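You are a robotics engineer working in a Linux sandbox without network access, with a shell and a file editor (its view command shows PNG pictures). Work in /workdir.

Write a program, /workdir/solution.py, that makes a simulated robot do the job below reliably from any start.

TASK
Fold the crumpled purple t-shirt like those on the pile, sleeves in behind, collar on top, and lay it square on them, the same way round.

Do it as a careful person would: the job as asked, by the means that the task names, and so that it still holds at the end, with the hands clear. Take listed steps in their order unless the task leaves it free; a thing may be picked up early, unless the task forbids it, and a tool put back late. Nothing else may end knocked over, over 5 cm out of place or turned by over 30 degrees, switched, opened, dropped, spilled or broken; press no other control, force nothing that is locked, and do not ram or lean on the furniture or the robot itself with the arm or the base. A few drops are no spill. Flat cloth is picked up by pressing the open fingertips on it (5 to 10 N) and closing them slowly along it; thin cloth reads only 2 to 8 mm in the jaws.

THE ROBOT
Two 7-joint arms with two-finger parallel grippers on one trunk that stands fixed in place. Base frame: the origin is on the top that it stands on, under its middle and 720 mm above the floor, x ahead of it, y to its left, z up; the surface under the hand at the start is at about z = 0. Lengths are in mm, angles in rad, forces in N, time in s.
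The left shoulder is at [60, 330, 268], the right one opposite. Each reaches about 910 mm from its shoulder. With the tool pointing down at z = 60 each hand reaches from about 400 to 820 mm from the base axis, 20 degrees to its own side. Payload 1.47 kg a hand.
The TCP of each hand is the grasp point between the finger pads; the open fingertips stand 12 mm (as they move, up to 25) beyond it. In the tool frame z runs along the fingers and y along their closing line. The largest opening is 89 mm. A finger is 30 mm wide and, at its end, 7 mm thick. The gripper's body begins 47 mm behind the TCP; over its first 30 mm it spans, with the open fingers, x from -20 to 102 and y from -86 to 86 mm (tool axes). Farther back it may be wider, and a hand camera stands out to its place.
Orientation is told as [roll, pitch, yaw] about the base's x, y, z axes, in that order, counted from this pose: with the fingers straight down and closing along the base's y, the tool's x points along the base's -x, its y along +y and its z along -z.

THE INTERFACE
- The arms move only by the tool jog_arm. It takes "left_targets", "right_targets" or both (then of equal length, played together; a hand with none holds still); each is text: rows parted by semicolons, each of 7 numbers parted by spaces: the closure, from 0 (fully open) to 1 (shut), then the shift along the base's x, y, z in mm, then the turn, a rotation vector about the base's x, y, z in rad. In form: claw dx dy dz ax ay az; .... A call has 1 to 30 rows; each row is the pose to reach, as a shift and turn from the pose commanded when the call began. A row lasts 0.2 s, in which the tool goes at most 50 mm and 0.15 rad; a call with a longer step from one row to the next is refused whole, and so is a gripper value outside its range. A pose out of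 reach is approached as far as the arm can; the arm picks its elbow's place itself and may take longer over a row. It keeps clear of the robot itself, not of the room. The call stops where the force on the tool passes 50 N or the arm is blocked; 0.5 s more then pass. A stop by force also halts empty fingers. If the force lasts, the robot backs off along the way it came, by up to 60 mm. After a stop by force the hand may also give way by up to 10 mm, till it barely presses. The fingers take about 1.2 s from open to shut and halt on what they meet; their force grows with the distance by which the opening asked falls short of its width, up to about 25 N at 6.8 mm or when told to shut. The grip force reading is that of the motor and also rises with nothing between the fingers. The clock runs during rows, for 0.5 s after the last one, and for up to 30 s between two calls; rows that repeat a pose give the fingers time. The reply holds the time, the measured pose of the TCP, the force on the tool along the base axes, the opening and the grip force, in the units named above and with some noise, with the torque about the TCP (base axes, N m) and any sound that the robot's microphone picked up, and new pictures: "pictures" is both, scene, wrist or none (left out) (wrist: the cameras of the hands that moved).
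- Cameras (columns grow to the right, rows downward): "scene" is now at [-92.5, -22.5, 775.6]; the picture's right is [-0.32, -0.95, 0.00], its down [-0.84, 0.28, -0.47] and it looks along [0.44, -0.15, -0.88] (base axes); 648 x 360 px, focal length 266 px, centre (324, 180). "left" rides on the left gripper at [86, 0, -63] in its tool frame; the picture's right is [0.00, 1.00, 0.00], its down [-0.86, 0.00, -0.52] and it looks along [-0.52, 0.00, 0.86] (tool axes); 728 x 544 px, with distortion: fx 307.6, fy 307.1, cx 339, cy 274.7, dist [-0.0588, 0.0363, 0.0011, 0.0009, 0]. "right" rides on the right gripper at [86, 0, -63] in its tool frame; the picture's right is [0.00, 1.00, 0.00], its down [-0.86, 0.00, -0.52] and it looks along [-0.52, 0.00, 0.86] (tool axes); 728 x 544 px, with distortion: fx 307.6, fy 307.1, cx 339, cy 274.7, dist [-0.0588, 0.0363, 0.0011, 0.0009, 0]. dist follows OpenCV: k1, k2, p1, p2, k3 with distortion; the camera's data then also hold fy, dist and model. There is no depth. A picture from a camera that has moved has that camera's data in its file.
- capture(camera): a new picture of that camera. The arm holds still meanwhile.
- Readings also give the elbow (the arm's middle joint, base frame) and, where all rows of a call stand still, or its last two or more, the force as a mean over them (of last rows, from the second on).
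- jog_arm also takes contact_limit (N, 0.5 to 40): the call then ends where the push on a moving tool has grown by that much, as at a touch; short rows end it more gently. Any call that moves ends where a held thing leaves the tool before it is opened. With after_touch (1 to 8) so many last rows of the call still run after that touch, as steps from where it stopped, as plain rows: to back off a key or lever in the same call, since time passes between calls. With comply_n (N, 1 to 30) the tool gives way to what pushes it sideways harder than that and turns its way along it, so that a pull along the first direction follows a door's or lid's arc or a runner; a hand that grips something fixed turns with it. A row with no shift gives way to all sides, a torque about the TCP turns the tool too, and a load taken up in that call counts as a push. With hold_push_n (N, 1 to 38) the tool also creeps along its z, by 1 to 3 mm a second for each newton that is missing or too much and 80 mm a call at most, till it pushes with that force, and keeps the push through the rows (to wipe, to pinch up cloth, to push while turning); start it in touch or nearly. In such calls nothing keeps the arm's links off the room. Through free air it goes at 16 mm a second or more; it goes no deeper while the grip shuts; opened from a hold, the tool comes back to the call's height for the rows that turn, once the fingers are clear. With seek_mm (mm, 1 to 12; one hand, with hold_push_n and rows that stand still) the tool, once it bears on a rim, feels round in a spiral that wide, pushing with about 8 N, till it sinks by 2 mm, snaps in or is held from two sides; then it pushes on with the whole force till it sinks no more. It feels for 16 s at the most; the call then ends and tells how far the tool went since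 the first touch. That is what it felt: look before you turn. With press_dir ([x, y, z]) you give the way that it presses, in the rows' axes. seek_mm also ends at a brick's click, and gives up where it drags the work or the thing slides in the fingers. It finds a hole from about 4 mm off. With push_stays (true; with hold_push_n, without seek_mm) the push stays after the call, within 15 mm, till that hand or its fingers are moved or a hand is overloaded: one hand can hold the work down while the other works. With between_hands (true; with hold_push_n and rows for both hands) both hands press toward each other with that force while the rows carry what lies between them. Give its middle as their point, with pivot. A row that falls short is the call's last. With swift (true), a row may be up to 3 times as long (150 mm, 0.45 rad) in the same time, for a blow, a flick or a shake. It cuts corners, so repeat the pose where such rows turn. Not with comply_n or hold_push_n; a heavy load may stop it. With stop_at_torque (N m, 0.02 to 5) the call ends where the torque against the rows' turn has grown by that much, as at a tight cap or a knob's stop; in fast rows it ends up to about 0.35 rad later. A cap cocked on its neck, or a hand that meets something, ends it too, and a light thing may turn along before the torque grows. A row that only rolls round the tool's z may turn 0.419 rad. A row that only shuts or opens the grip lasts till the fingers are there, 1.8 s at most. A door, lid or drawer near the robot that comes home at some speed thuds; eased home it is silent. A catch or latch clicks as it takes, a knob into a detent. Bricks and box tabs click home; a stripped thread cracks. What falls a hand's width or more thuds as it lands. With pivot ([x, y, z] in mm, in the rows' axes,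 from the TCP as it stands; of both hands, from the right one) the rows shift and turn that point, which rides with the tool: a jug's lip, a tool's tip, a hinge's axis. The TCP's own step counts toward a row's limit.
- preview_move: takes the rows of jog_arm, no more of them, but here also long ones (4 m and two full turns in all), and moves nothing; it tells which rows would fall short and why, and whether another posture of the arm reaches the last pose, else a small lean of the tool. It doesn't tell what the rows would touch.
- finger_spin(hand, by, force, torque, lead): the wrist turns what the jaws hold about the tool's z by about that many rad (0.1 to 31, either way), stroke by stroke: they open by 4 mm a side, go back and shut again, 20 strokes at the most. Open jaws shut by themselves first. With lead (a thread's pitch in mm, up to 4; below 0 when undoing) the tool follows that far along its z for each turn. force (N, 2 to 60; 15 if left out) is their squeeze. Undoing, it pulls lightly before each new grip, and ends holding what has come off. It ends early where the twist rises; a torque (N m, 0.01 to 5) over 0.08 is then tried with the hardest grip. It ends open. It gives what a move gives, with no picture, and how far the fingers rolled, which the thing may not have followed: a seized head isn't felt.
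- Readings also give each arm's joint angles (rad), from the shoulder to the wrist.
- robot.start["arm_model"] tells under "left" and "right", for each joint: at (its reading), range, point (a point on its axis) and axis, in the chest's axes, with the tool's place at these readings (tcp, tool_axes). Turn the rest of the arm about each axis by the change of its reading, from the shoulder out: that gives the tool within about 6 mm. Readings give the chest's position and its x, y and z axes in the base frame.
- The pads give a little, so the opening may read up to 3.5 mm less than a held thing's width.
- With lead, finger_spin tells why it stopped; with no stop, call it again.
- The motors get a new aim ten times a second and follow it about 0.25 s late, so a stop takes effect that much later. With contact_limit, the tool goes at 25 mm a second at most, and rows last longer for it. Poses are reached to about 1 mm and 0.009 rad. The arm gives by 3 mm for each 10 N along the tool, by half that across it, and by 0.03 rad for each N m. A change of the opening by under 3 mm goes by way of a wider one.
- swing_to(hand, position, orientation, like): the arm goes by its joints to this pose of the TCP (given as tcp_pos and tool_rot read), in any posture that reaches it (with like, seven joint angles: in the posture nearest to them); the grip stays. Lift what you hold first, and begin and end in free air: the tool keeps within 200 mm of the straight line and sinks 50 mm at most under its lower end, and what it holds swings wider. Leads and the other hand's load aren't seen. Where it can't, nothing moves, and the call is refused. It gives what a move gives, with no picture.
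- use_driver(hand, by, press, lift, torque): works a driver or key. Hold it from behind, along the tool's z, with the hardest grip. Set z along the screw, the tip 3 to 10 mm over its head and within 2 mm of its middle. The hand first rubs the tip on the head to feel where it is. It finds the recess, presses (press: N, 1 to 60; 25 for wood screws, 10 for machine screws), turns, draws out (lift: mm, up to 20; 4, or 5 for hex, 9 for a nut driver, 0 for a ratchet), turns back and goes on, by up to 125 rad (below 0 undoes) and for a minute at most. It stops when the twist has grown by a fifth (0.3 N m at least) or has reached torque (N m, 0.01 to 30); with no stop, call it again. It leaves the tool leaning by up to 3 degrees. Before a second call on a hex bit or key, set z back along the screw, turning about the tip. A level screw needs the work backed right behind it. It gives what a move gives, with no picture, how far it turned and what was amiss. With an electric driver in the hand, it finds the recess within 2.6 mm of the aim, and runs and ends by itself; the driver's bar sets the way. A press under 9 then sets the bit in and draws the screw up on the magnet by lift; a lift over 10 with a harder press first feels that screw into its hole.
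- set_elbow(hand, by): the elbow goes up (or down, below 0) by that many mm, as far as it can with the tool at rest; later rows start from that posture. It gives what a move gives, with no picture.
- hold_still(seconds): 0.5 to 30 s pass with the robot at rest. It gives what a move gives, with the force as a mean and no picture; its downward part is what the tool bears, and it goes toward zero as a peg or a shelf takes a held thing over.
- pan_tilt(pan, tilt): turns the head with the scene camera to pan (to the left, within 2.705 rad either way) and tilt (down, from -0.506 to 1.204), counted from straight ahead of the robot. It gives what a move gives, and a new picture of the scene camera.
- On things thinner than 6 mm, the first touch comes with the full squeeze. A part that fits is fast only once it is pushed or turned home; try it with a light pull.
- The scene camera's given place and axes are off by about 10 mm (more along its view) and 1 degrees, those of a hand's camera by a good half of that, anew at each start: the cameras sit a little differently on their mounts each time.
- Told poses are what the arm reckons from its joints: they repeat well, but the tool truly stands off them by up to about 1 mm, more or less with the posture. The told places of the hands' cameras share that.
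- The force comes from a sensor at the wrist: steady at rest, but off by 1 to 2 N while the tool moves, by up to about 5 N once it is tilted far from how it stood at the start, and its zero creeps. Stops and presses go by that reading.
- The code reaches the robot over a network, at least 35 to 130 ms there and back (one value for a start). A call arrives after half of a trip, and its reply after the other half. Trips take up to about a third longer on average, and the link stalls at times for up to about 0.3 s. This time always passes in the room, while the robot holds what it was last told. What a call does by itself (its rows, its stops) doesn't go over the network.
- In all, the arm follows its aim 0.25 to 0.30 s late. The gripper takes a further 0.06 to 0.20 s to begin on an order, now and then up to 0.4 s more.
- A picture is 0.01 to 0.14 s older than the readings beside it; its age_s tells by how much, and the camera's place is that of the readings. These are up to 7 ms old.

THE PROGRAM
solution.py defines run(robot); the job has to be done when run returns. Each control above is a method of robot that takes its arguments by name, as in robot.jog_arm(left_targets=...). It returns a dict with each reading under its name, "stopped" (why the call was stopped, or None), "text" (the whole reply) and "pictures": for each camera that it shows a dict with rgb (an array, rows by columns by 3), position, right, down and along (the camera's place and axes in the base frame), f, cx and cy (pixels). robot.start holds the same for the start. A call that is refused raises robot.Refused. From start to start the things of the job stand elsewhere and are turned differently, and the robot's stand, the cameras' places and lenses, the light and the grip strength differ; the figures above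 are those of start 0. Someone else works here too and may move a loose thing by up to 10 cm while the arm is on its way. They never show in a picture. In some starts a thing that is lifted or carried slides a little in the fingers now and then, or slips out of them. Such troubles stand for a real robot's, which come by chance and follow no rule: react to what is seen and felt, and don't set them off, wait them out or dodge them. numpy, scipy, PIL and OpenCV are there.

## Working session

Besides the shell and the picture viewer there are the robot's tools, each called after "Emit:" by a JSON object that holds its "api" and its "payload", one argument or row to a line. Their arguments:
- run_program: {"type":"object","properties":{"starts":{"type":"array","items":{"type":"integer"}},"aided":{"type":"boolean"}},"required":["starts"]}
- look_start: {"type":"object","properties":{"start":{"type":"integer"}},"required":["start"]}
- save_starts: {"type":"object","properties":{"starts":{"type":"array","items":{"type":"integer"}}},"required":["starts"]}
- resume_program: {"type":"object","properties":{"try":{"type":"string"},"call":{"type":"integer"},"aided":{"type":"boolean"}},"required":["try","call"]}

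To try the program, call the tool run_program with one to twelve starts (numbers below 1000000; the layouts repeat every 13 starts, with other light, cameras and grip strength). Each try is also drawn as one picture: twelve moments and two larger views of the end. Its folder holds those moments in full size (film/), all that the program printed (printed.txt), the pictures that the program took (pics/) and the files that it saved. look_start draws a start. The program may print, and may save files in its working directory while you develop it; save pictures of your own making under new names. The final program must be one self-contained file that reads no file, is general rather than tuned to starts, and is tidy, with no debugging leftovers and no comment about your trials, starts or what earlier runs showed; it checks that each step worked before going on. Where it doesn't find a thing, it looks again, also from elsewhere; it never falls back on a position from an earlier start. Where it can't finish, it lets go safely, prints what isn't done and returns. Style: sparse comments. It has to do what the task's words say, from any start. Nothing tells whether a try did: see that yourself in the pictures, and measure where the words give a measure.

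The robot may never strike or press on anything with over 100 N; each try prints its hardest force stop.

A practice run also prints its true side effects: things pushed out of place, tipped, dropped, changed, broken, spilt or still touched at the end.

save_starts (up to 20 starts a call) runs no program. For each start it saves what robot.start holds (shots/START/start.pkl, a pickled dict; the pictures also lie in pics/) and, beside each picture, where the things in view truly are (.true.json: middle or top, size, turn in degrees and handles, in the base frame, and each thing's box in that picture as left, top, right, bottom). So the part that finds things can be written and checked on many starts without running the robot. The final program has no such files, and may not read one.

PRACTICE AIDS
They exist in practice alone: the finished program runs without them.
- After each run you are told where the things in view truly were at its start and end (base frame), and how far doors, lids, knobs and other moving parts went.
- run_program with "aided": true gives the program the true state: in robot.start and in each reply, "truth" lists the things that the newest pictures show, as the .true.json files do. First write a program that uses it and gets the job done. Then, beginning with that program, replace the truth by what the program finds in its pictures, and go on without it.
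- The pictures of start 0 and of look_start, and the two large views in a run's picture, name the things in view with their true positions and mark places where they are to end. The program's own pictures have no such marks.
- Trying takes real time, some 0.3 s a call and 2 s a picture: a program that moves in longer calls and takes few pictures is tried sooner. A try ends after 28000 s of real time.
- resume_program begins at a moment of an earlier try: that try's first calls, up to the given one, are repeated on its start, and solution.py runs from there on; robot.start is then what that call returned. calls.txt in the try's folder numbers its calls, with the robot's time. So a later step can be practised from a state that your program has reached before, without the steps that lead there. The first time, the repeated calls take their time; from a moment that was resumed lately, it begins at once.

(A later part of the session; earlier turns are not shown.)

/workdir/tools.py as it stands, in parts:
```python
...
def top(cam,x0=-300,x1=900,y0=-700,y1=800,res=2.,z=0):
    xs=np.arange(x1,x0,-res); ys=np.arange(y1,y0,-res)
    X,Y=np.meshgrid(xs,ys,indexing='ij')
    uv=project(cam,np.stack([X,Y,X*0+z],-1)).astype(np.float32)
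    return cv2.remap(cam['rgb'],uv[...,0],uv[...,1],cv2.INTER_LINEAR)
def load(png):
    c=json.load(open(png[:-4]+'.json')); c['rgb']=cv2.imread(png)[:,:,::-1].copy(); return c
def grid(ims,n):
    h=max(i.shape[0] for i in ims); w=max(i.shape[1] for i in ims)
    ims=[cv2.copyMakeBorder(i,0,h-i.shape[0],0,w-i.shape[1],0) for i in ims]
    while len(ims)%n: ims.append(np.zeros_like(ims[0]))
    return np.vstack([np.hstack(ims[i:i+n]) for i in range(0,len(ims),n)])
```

View /workdir/v/a.png

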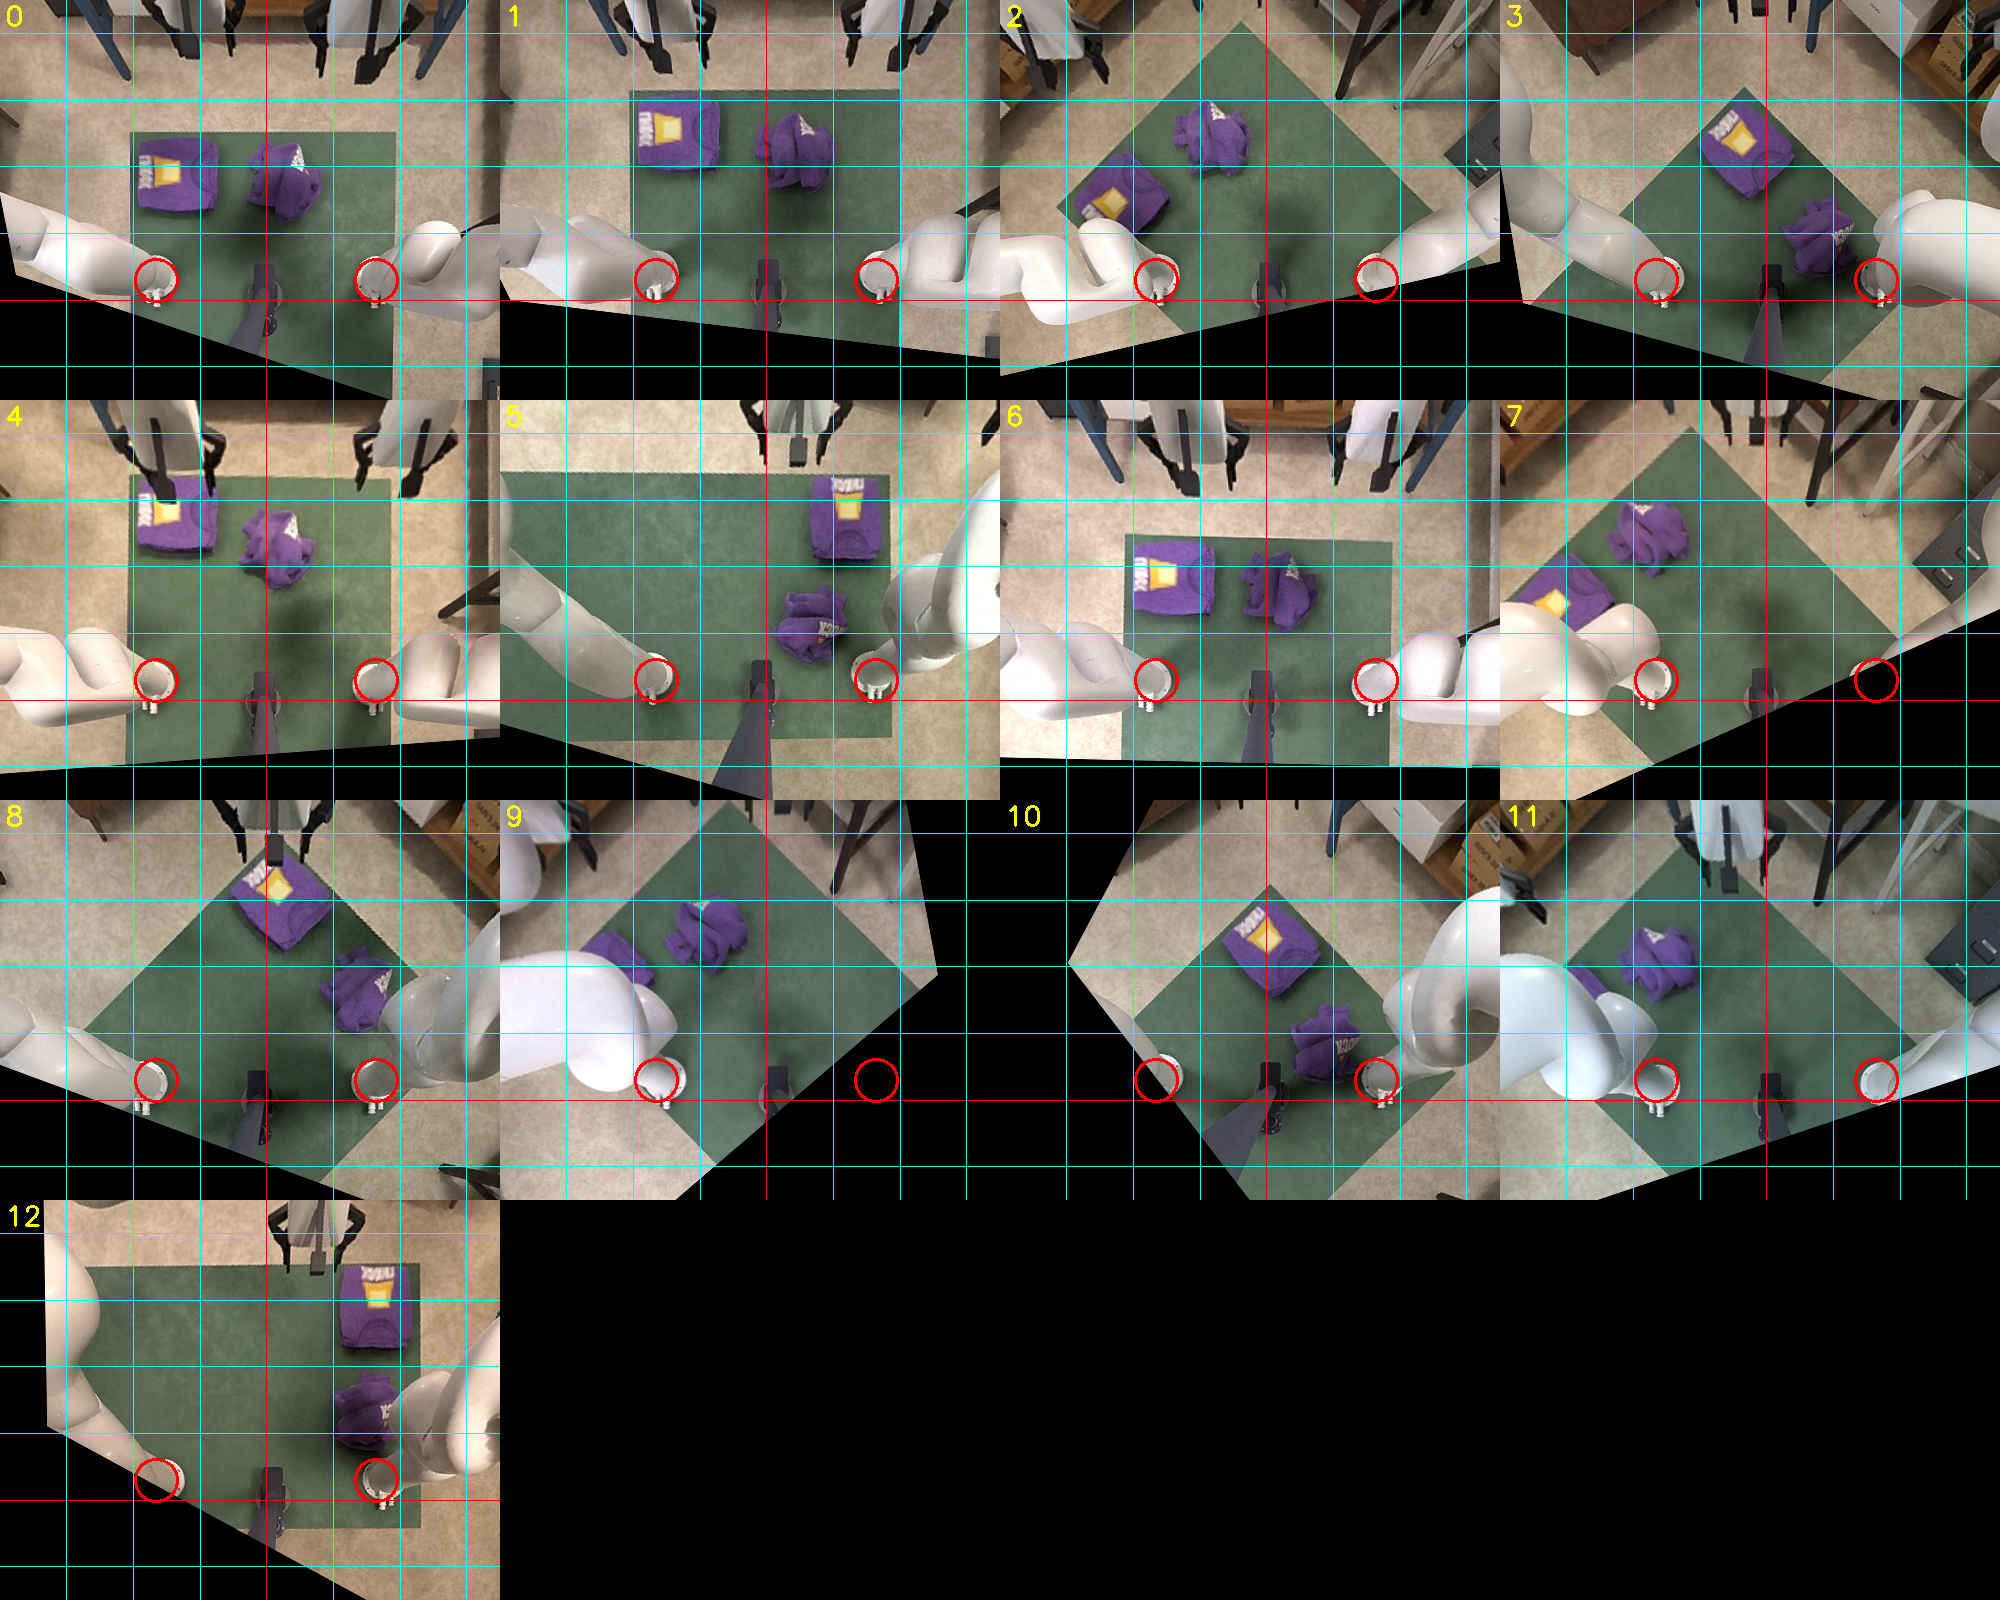

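```bash
cd /workdir; cat > solution.py <<'E'
import numpy as np, time, os
from scipy.spatial.transform import Rotation as Rot

def rows(claw, d, r=(0,0,0), step=45., n=None):
    d=np.array(d,float); r=np.array(r,float)
    n=n or max(1,int(np.ceil(max(np.linalg.norm(d)/step,np.linalg.norm(r)/0.14))))
    return ';'.join(' '.join(f'{v:.3f}' for v in [claw,*(d*(i+1)/n),*(r*(i+1)/n)]) for i in range(n))

def run(robot):
    print(os.getcwd(), os.listdir('.'))
    def T(name,**k):
        t=time.time(); r=getattr(robot,name)(**k); print(name,'real',round(time.time()-t,1)); print(r['text']); 
        if 'truth' in r: print(r['truth'])
        return r
    s=robot.start
    L=np.array(s['left_tcp_pos']); R=np.array(s['right_tcp_pos'])
    r=T('jog_arm',left_targets=rows(0,np.array([420,256,300])-L,(0,0.5,0),n=8),right_targets=rows(0,np.array([400,-56,300])-R,(0,0.5,0),n=8),pictures='both')
    r=T('preview_move',right_targets='0 0 0 300 0 -0.5 0; 0 0 0 500 0 -0.5 0')
    r=T('jog_arm',right_targets=rows(0,[-67,0,-200],(0,-0.5,0),n=8))
    r=T('jog_arm',right_targets=rows(0,[0,0,-95],n=8),contact_limit=5,pictures='both')
    r=T('jog_arm',right_targets='0.3 0 0 0 0 0 0;0.6 0 0 0 0 0 0;1 0 0 0 0 0 0;1 0 0 0 0 0 0',pictures='both')
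    r=T('jog_arm',right_targets=rows(1,[0,0,600],step=30),pictures='both')
    r=T('hold_still',seconds=2)
    r=T('pan_tilt',pan=0,tilt=0.8)
E
```

```text
(no output)
```

Emit:
{"api": "run_program", "payload": {
  "starts": [0],
  "aided": true
}}

```text
start 0: the program ran to its end; ended at 22 s after 8 calls; force stops 0; side effects: merch tee is still touched; picture: runs/002_start0/film.png
truly, at the start (base frame, mm): purple t-shirt middle [333.0, -56.0, 24.0], its own corners (two of the hem, then the upper outer ends) [[333.0, 13.0, 1.0], [332.0, -13.0, 2.0], [282.0, -81.0, 1.0], [453.0, 0.0, 1.0]], the middle of its top edge [374.0, -110.0, 2.0], 20% lying open; folded purple t-shirt middle [349.0, 256.0, 31.0], turned -179.0 degrees; folded purple t-shirt middle [352.0, 258.0, 10.0], turned 179.0 degrees
truly, at the end (base frame, mm): purple t-shirt middle [327.0, -54.0, 544.0], its own corners (two of the hem, then the upper outer ends) [[279.0, -25.0, 480.0], [270.0, -32.0, 438.0], [236.0, -76.0, 441.0], [448.0, -42.0, 519.0]], the middle of its top edge [374.0, -69.0, 526.0], 13% lying open; folded purple t-shirt middle [349.0, 256.0, 31.0], turned -179.0 degrees; folded purple t-shirt middle [352.0, 258.0, 10.0], turned 179.0 degrees
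33.0, -56.4, 590.2]
right_tool_rot: [-0.005, -0.001, 0.002]
right_wrist_force: [0.2, -0.2, -0.7]
right_mean force: [0.23, -0.33, -0.64]
right_ft_torque: [0.03, 0.03, -0.01]
right_finger_gap: 16.4
right_grip_force: 21.1
right_joint angles: [0.963, 0.323, -0.405, 0.419, 0.182, 2.417, -2.429]
right_elbow: [156.0, -228.0, 530.9]
chest position: [-0.1, 0.0, 267.9]
chest axes: [[1.0, 0.0, 0.0], [0.0, 1.0, 0.0], [0.0, 0.0, 1.0]]
head pan, tilt: [-0.323, 1.086]
[{'name': 'purple t-shirt', 'centre': [327.0, -54.0, 544.0], 'corners': [[236.0, -24.0, 528.0], [249.0, -107.0, 455.0], [433.0, -80.0, 565.0], [442.0, -15.0, 518.0]], 'top_z': 613.0, 'own_corners': [[279.0, -25.0, 480.0], [270.0, -32.0, 438.0], [236.0, -77.0, 441.0], [448.0, -42.0, 519.0]], 'lies_open': 0.13, 'neck': [374.0, -69.0, 526.0]}, {'name': 'folded purple t-shirt', 'centre': [349.0, 256.0, 31.0], 'size': [215.0, 244.0, 21.0], 'yaw': -179.0, 'tilt': 0, 'foot_top_z': [21.0, 41.0]}, {'name': 'folded purple t-shirt', 'centre': [352.0, 258.0, 10.0], 'size': [215.0, 244.0, 21.0], 'yaw': 179.0, 'tilt': 0, 'foot_top_z': [-2.0, 22.0]}]
pan_tilt real 8.3
time: 21.5
left_tcp_pos: [420.0, 256.0, 300.0]
left_tool_rot: [0.003, 0.501, 0.0]
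left_wrist_force: [-0.1, 0.4, -0.1]
left_ft_torque: [-0.05, 0.0, 0.02]
left_finger_gap: 88.7
left_grip_force: 0.1
left_joint angles: [0.304, 0.047, -0.155, 1.763, 0.077, 1.827, -2.997]
left_elbow: [125.0, 318.0, 558.1]
right_tcp_pos: [333.0, -56.4, 590.2]
right_tool_rot: [-0.005, -0.001, 0.002]
right_wrist_force: [0.2, 0.0, -0.5]
right_ft_torque: [0.01, 0.03, -0.01]
right_finger_gap: 16.4
right_grip_force: 20.9
right_joint angles: [0.963, 0.323, -0.405, 0.419, 0.182, 2.417, -2.429]
right_elbow: [156.0, -228.0, 530.9]
chest position: [-0.1, 0.0, 267.9]
chest axes: [[1.0, 0.0, 0.0], [0.0, 1.0, 0.0], [0.0, 0.0, 1.0]]
head pan, tilt: [-0.002, 0.799]
[{'name': 'purple t-shirt', 'centre': [327.0, -54.0, 544.0], 'corners': [[236.0, -24.0, 528.0], [249.0, -106.0, 454.0], [433.0, -80.0, 565.0], [442.0, -15.0, 518.0]], 'top_z': 613.0, 'own_corners': [[279.0, -25.0, 480.0], [270.0, -32.0, 438.0], [236.0, -76.0, 441.0], [448.0, -42.0, 519.0]], 'lies_open': 0.13, 'neck': [374.0, -69.0, 526.0]}, {'name': 'folded purple t-shirt', 'centre': [349.0, 256.0, 31.0], 'size': [215.0, 244.0, 21.0], 'yaw': -179.0, 'tilt': 0, 'foot_top_z': [21.0, 41.0]}, {'name': 'folded purple t-shirt', 'centre': [352.0, 258.0, 10.0], 'size': [215.0, 244.0, 21.0], 'yaw': 179.0, 'tilt': 0, 'foot_top_z': [-2.0, 22.0]}]
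```

```bash
cd /workdir; ls -R runs; cat runs/002_start0/calls.txt | cut -c1-200; grep -E "real|workdir|^/|time:|stop" runs/002_start0/printed.txt; head -c 3000 runs/002_start0/printed.txt
```

```text
runs:
002_start0

runs/002_start0:
calls.txt
film
film.png
pics
printed.txt
solution.py

runs/002_start0/film:
00_0s.png
01_2s.png
02_2s.png
03_9s.png
04_9s.png
05_13s.png
06_13s.png
07_17s.png
08_17s.png
09_21s.png
10_21s.png
11_22s.png

runs/002_start0/pics:
000_left.json
000_left.png
000_right.json
000_right.png
000_scene.json
000_scene.png
001_left.json
001_left.png
001_right.json
001_right.png
001_scene.json
001_scene.png
004_right.json
004_right.png
004_scene.json
004_scene.png
005_right.json
005_right.png
005_scene.json
005_scene.png
006_right.json
006_right.png
006_scene.json
006_scene.png
008_scene.json
008_scene.png
1 2.2 s jog_arm
2 2.4 s preview_move
3 4.7 s jog_arm
4 8.6 s jog_arm
5 12.9 s jog_arm
6 17.5 s jog_arm
7 20.1 s hold_still
8 21.5 s pan_tilt
/workdir/runs/002_start0 ['.link', 'solution.py', 'printed.txt', 'pics']
jog_arm real 2.5
time: 2.2
preview_move real 0.3
jog_arm real 1.0
time: 4.7
jog_arm real 14.5
time: 8.6
stopped in row 7 (right hand): the force on the tool changed by as much as was asked; the commanded pose now lies on the row's line, as far along as the tool got
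jog_arm real 35.7
time: 12.9
jog_arm real 36.7
time: 17.5
hold_still real 15.7
time: 20.1
pan_tilt real 8.3
time: 21.5
/workdir/runs/002_start0 ['.link', 'solution.py', 'printed.txt', 'pics']
jog_arm real 2.5
time: 2.2
left_tcp_pos: [420.1, 255.6, 300.4]
left_tool_rot: [0.002, 0.499, -0.002]
left_wrist_force: [-0.1, 0.6, 0.0]
left_ft_torque: [-0.07, -0.02, 0.03]
left_finger_gap: 88.7
left_grip_force: 0.0
left_joint angles: [0.304, 0.047, -0.155, 1.763, 0.079, 1.827, -2.995]
left_elbow: [125.0, 318.0, 558.1]
right_tcp_pos: [400.2, -56.0, 300.1]
right_tool_rot: [-0.005, 0.498, 0.004]
right_wrist_force: [1.6, 0.9, -1.1]
right_ft_torque: [-0.13, 0.3, 0.07]
right_finger_gap: 88.7
right_grip_force: 0.1
right_joint angles: [1.002, 0.25, -0.546, 1.555, 0.339, 1.829, -2.697]
right_elbow: [145.0, -247.2, 540.9]
left joints allow a turn about the tool's z of: [0.0, -5.934]
right joints allow a turn about the tool's z of: [6.283, -0.349]
chest position: [-0.1, 0.0, 267.9]
chest axes: [[1.0, 0.0001, 0.0], [-0.0001, 1.0, 0.0], [0.0, 0.0, 1.0]]
head pan, tilt: [-0.323, 1.086]
[{'name': 'purple t-shirt', 'centre': [333.0, -56.0, 24.0], 'corners': [[221.0, -68.0, 13.0], [379.0, -168.0, 2.0], [460.0, 7.0, 13.0], [291.0, 60.0, 4.0]], 'top_z': 70.0, 'own_corners': [[333.0, 13.0, 1.0], [332.0, -13.0, 2.0], [282.0, -81.0, 1.0], [453.0, 0.0, 1.0]], 'lies_open': 0.2, 'neck': [374.0, -110.0, 2.0]}, {'name': 'folded purple t-shirt', 'centre': [349.0, 256.0, 31.0], 'size': [215.0, 244.0, 21.0], 'yaw': -179.0, 'tilt': 0, 'foot_top_z': [21.0, 41.0]}, {'name': 'folded purple t-shirt', 'centre': [352.0, 258.0, 10.0], 'size': [215.0, 244.0, 21.0], 'yaw': 179.0, 'tilt': 0, 'foot_top_z': [-2.0, 22.0]}]
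preview_move real 0.3
right hand would fall short: row 1, 2 (row 1: the arm is stretched; short by 58.0 mm and 0.105 rad; no clear posture reaches the last pose from here)
[{'name': 'purple t-shirt', 'centre': [333.0, -56.0, 24.0], 'corners': [[221.0, -68.0, 13.0], [379.0, -168.0, 2.0], [460.0, 7.0, 13.0], [291.0, 60.0, 4.0]], 'top_z': 70.0, 'own_corners': [[333.0, 13.0, 1.0], [332.0, -13.0, 2.0], [282.0, -81.0, 1.0], [453.0, 0.0, 1.0]], 'lies_open': 0.2, 'neck': [374.0, -110.0, 2.0]}, {'name': 'folded purple t-shirt', 'centre': [349.0, 256.0, 31.0], 'size': [215.0, 244.0, 21.0], 'yaw': -179.0, 'tilt': 0, 'foot_top_z': [21.0, 41.0]}, {'name': 'folded purple t-shirt', 'centre': [352.0, 258.0, 10.0], 'size': [215.0, 244.0, 21.0], 'yaw': 179.0, 'tilt': 0, 'foot_top_z': [-2.0, 22.0]}]
jog_arm real 1.0
time: 4.7
left_tcp_pos: [419.9, 255.8, 300.0]
left_tool_rot: [0.003, 0.501, 0.0]
left_wrist_force: [-0.3, 0.2, -0.3]
left_ft_torque: [-0.03, -0.01, 0.01]
left_finger_gap: 88.7
left_grip_force: 0.0
left_joint angles: [0.304, 0.047, -0.155, 1.763, 0.077, 1.827, -2.995]
left_elbow: [125.0, 318.0, 558.1]
right_tcp_pos: [333.3, -55.6, 100.5]
right_tool_rot: [-0.002, 0.002, 0.0]
right_wrist_force: [0.0, -0.2, 0.1]
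right_ft_torque: [0.03, -0.01, 0.0]
right_finger_gap: 88.7
right_grip_force: 0.0
right_joint angles: [1.145, -0.063, -0.36, 2.515, -0.033, 0.688, -2.33]
right_elbow: [88.9, -310.0, 564.1]
right joints
```

View /workdir/runs/002_start0/film.png

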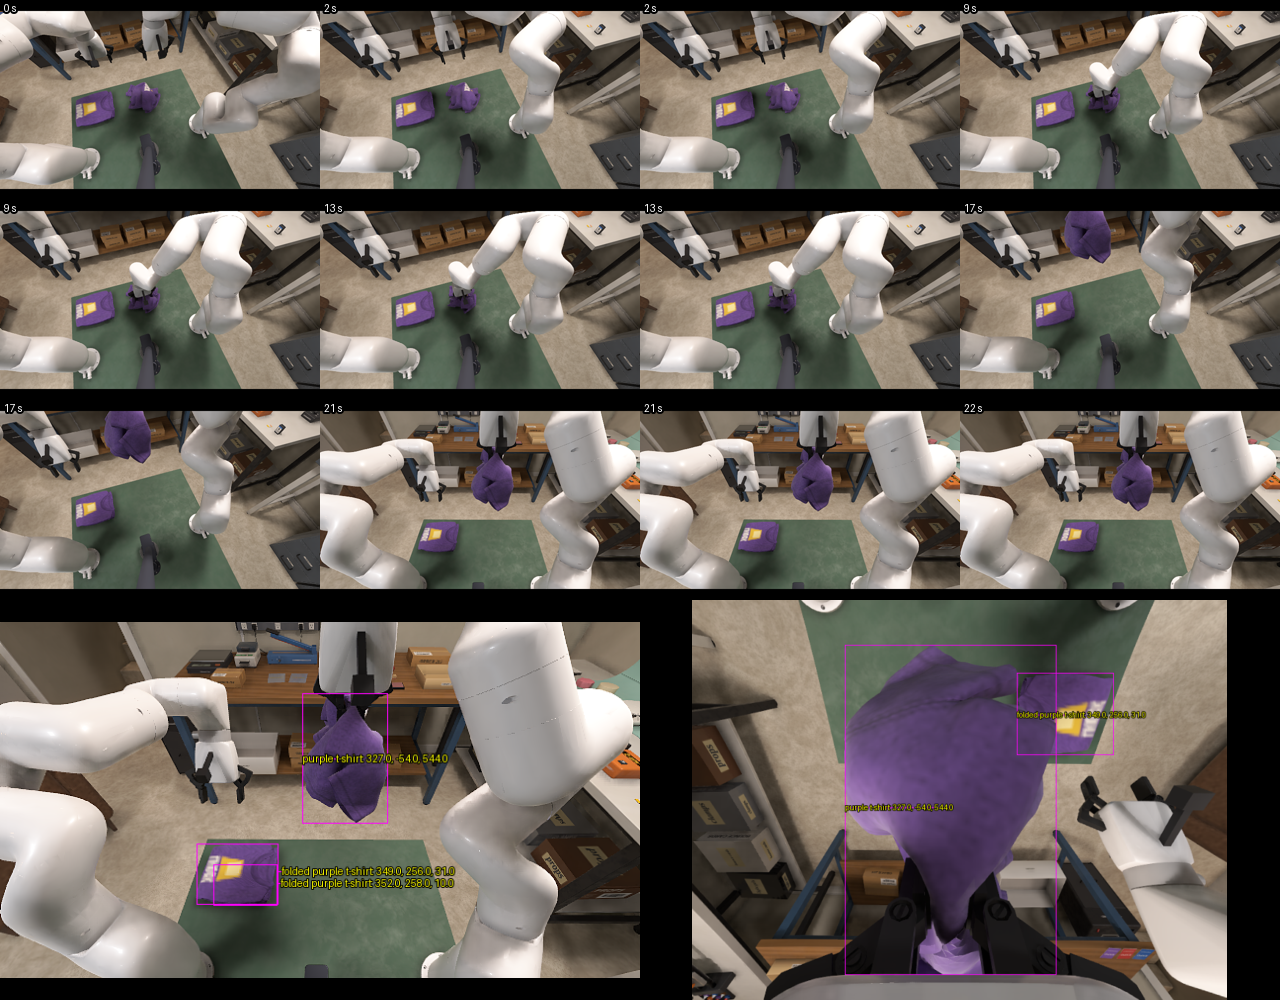

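```bash
cd /workdir; python3 -c "
from tools import *
d='runs/002_start0/pics/'
ims=[cv2.imread(d+n+'.png') for n in ['001_left','001_right','004_right','005_right']]
cv2.imwrite('v/a.png',grid(ims,2))
a=top(load(d+'001_left.png'),200,500,100,420,0.4,41)[:,:,::-1]
b=top(load(d+'001_right.png'),200,500,-210,110,0.4,20)[:,:,::-1]
cv2.imwrite('v/b.png',np.hstack([a,b]))
import mujoco; print(mujoco.__version__)
"; sed -n '/stopped in row 7/,+0p' runs/002_start0/printed.txt; grep -E "right_tcp|right_finger|right_wrist_force" runs/002_start0/printed.txt
```

```text
3.10.0
stopped in row 7 (right hand): the force on the tool changed by as much as was asked; the commanded pose now lies on the row's line, as far along as the tool got
right_tcp_pos: [400.2, -56.0, 300.1]
right_wrist_force: [1.6, 0.9, -1.1]
right_finger_gap: 88.7
right_tcp_pos: [333.3, -55.6, 100.5]
right_wrist_force: [0.0, -0.2, 0.1]
right_finger_gap: 88.7
right_tcp_pos: [334.1, -55.7, 30.5]
right_wrist_force: [0.7, -0.9, 3.3]
right_finger_gap: 88.7
right_tcp_pos: [336.3, -55.3, 37.1]
right_wrist_force: [-0.9, -4.8, 19.6]
right_finger_gap: 18.3
right_tcp_pos: [332.9, -56.4, 590.2]
right_wrist_force: [0.3, -0.5, -0.8]
right_finger_gap: 16.4
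right_tcp_pos: [333.0, -56.4, 590.2]
right_wrist_force: [0.2, -0.2, -0.7]
right_finger_gap: 16.4
right_tcp_pos: [333.0, -56.4, 590.2]
right_wrist_force: [0.2, 0.0, -0.5]
right_finger_gap: 16.4
```

View /workdir/v/a.png

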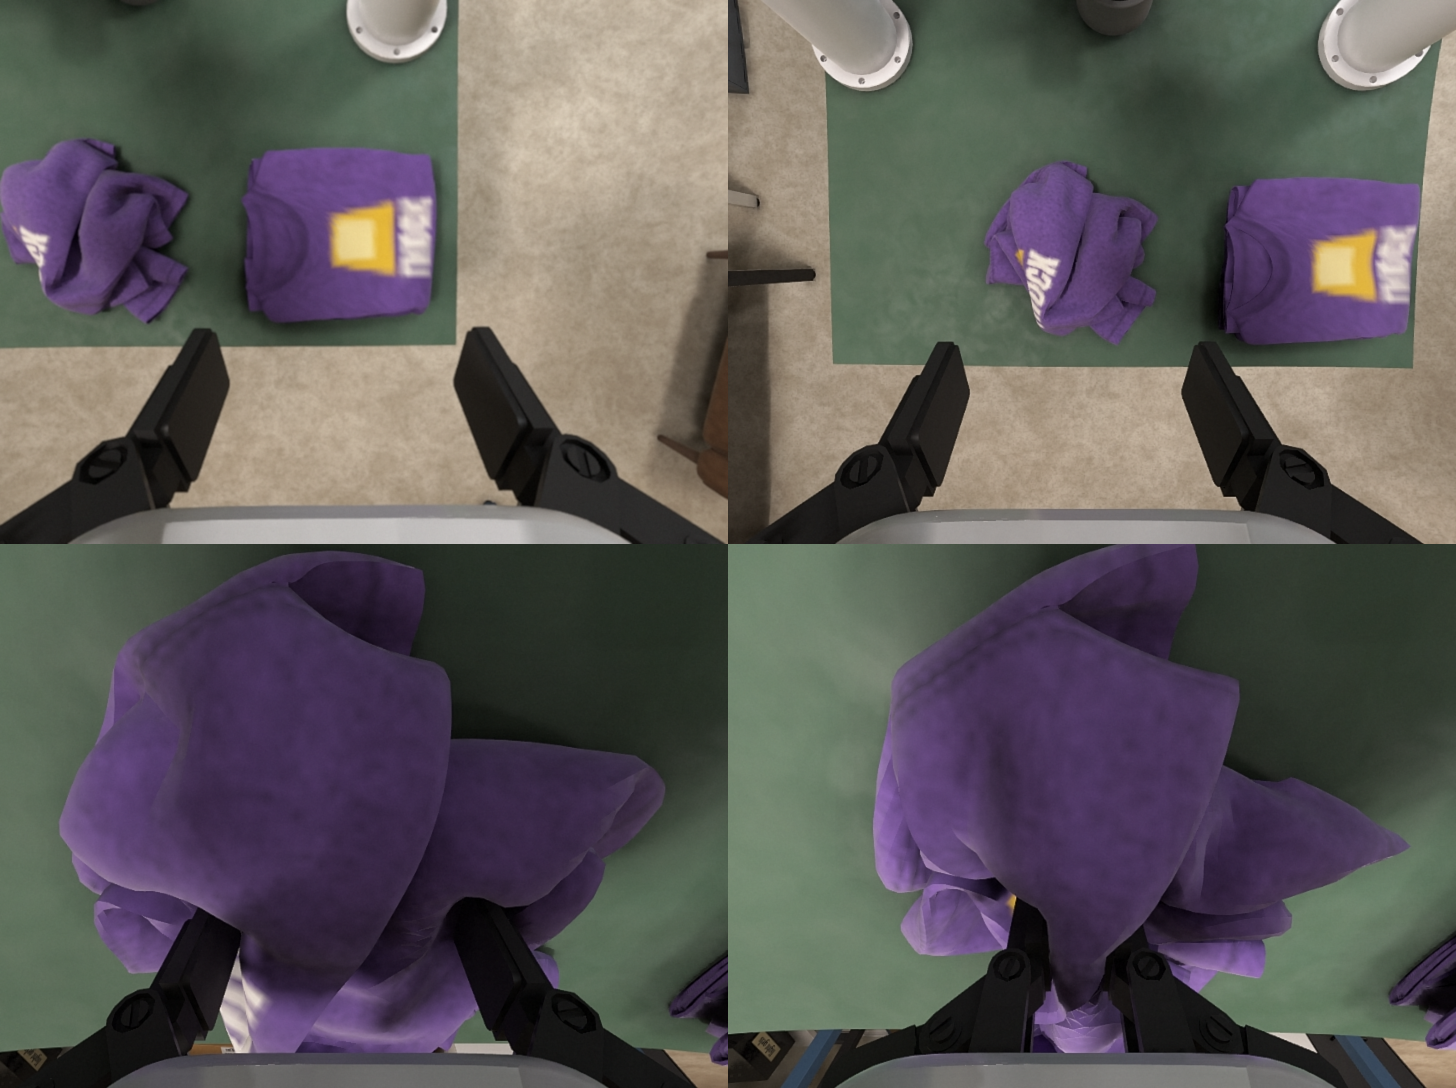

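View /workdir/v/b.png

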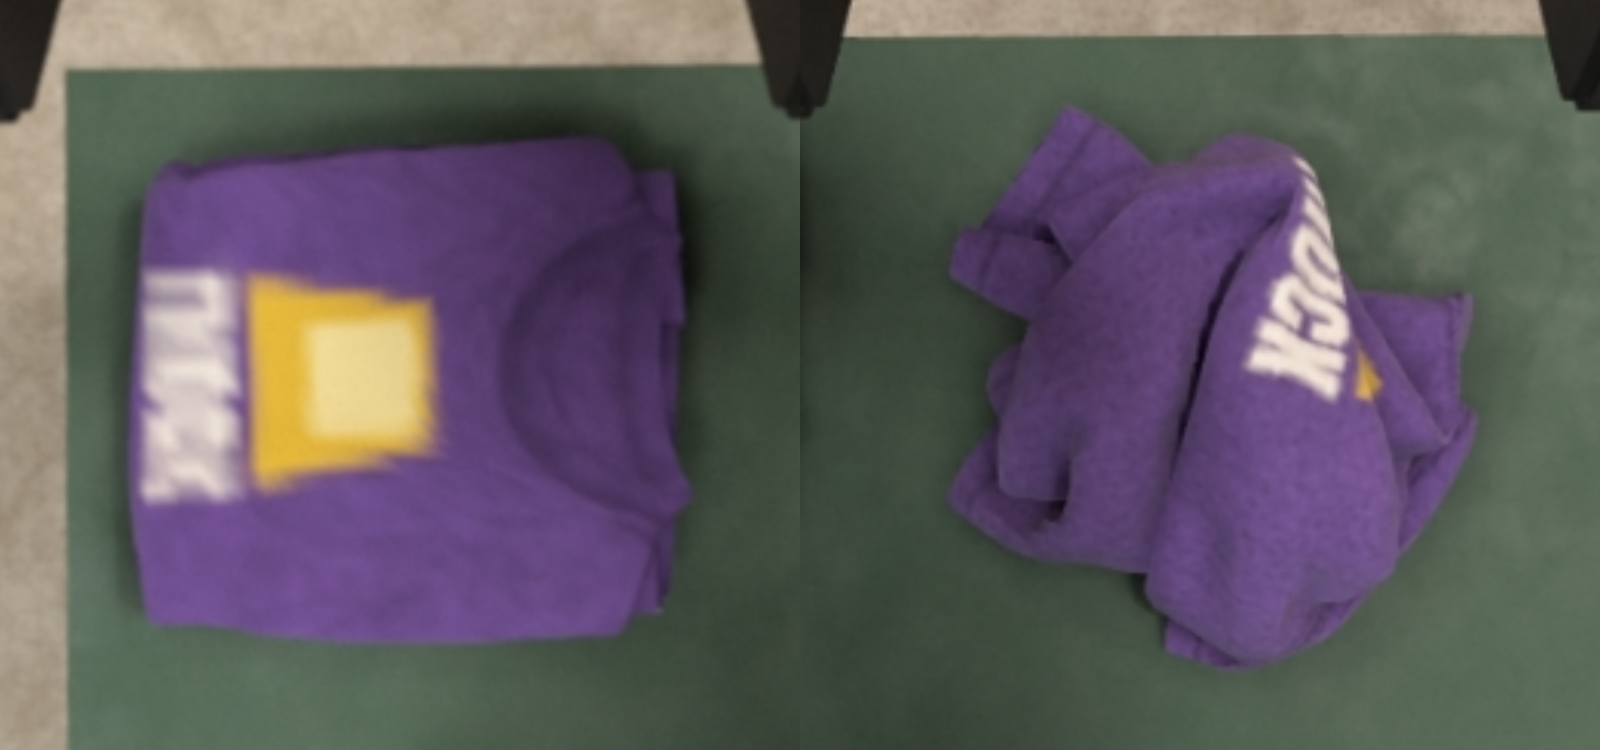

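```bash
cd /workdir; mkdir -p dev; cat > dev/lib0.py <<'E'
import numpy as np, time, os, re
from scipy.spatial.transform import Rotation as Rot
np.set_printoptions(precision=1,suppress=True,linewidth=160)
R0=np.diag([-1.,1,-1])
def rpy(r,p,y): return Rot.from_euler('xyz',[r,p,y]).as_matrix()@R0
def frame(z,x):
    z=np.array(z,float); z/=np.linalg.norm(z); x=np.array(x,float); x-=z*(x@z); x/=np.linalg.norm(x)
    return np.stack([x,np.cross(z,x),z],1)
V=lambda *a: np.array(a,float)
class Bot:
    def __init__(s,robot):
        s.r=robot; s.last=robot.start; s.t0=time.time()
        s.claw={h:(0. if robot.start[h+'_finger_gap']>80 else 1. if robot.start[h+'_finger_gap']<20 else 1-robot.start[h+'_finger_gap']/89) for h in('left','right')}
        s.pics=dict(robot.start.get('pictures',{})); s.truth=robot.start.get('truth'); s.n=0
    def call(s,name,**k):
        t=time.time(); r=getattr(s.r,name)(**k); s.n+=1
        if 'left_tcp_pos' in r: s.last=r
        s.pics.update(r.get('pictures') or {})
        if r.get('truth'): s.truth=r['truth']
        l=s.last
        print(f"#{s.n} {name} real {time.time()-t:.0f} t={l['time']}",*[f"{h[0].upper()} {l[h+'_tcp_pos']} g{l[h+'_finger_gap']} F{l[h+'_wrist_force']}" for h in('left','right')],r.get('stopped') or '',flush=True)
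        if name=='preview_move': print(r['text'])
        return r
    def pos(s,h): return V(*s.last[h+'_tcp_pos'])
    def rot(s,h): return rpy(*s.last[h+'_tool_rot'])
    def shirt(s):
        return [t for t in s.truth if t['name']=='purple t-shirt'][0]
    def show(s):
        try: t=s.shirt(); print('   truth',{k:t[k] for k in('own_corners','neck','lies_open','top_z','corners')})
        except Exception: pass
    def move(s,step=45.,turn=0.14,hold=0,**k):
        paths={h:k.pop(h) for h in('left','right') if h in k}
        paths={h:(p if isinstance(p,list) else [p]) for h,p in paths.items()}
        cur={h:(s.pos(h),s.rot(h),s.claw[h]) for h in paths}
        seq={h:[] for h in paths}
        for i in range(max(len(p) for p in paths.values())):
            goal={}; n=1
            for h,p in paths.items():
                w=p[min(i,len(p)-1)]; w=tuple(w)+(None,)*(3-len(w))
                goal[h]=tuple(c if a is None else a for a,c in zip(w,cur[h]))
                n=max(n,int(np.ceil(np.linalg.norm(goal[h][0]-cur[h][0])/step)),int(np.ceil(Rot.from_matrix(goal[h][1]@cur[h][1].T).magnitude()/turn)))
            for h in paths:
                a,b=cur[h],goal[h]; rv=Rot.from_matrix(b[1]@a[1].T).as_rotvec()
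                for j in range(1,n+1):
                    seq[h].append((a[0]+(b[0]-a[0])*j/n,Rot.from_rotvec(rv*j/n).as_matrix()@a[1],b[2]))
                cur[h]=b
        for h in paths: seq[h]+=[seq[h][-1]]*hold
        return s.play(seq,**k)
    def play(s,seq,pictures=None,**k):
        base={h:(s.pos(h),s.rot(h)) for h in seq}
        N=len(next(iter(seq.values())))
        for i in range(0,N,30):
            a={}
            for h in seq:
                p0,r0=base[h]; part=seq[h][i:i+30]
                a[h+'_targets']=';'.join(' '.join(f'{v:.4f}' for v in [c,*(p-p0),*Rot.from_matrix(r@r0.T).as_rotvec()]) for p,r,c in part)
                base[h]=part[-1][:2]; s.claw[h]=part[-1][2]
            if pictures and i+30>=N: a['pictures']=pictures
            r=s.call('jog_arm',**a,**k)
            if r['stopped']: break
        return r
E
cat > dev/e1.py <<'E'
def run(robot):
    b=Bot(robot); b.show()
    t=b.shirt(); c=V(*t['own_corners'][3]); m=V(*t['centre'])
    d=(m-c)*[1,1,0]; d/=np.linalg.norm(d)
    p=c+d*12
    b.move(right=(V(p[0],p[1],90),rpy(0,0,0),0.5),left=(V(380,380,450),rpy(0,0,0),0))
    b.move(right=(V(p[0],p[1],32),))
    b.move(right=(V(p[0],p[1],10),),contact_limit=4,pictures='wrist')
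    q=b.pos('right'); R=b.rot('right')
    b.play({'right':[(q,R,c) for c in(0.6,0.7,0.8,0.9,1,1)]},hold_push_n=7,pictures='wrist')
    b.move(right=[(V(p[0],p[1],300),),(V(450,-50,760),rpy(0,-1.3,0))],left=(V(450,330,450),frame((0,-0.86,0.5),(0,0,1))),hold=3,pictures='both')
    b.show()
    b.call('pan_tilt',pan=0,tilt=0.55); b.show()
E
cat dev/lib0.py dev/e1.py > solution.py
```

```text
(no output)
```

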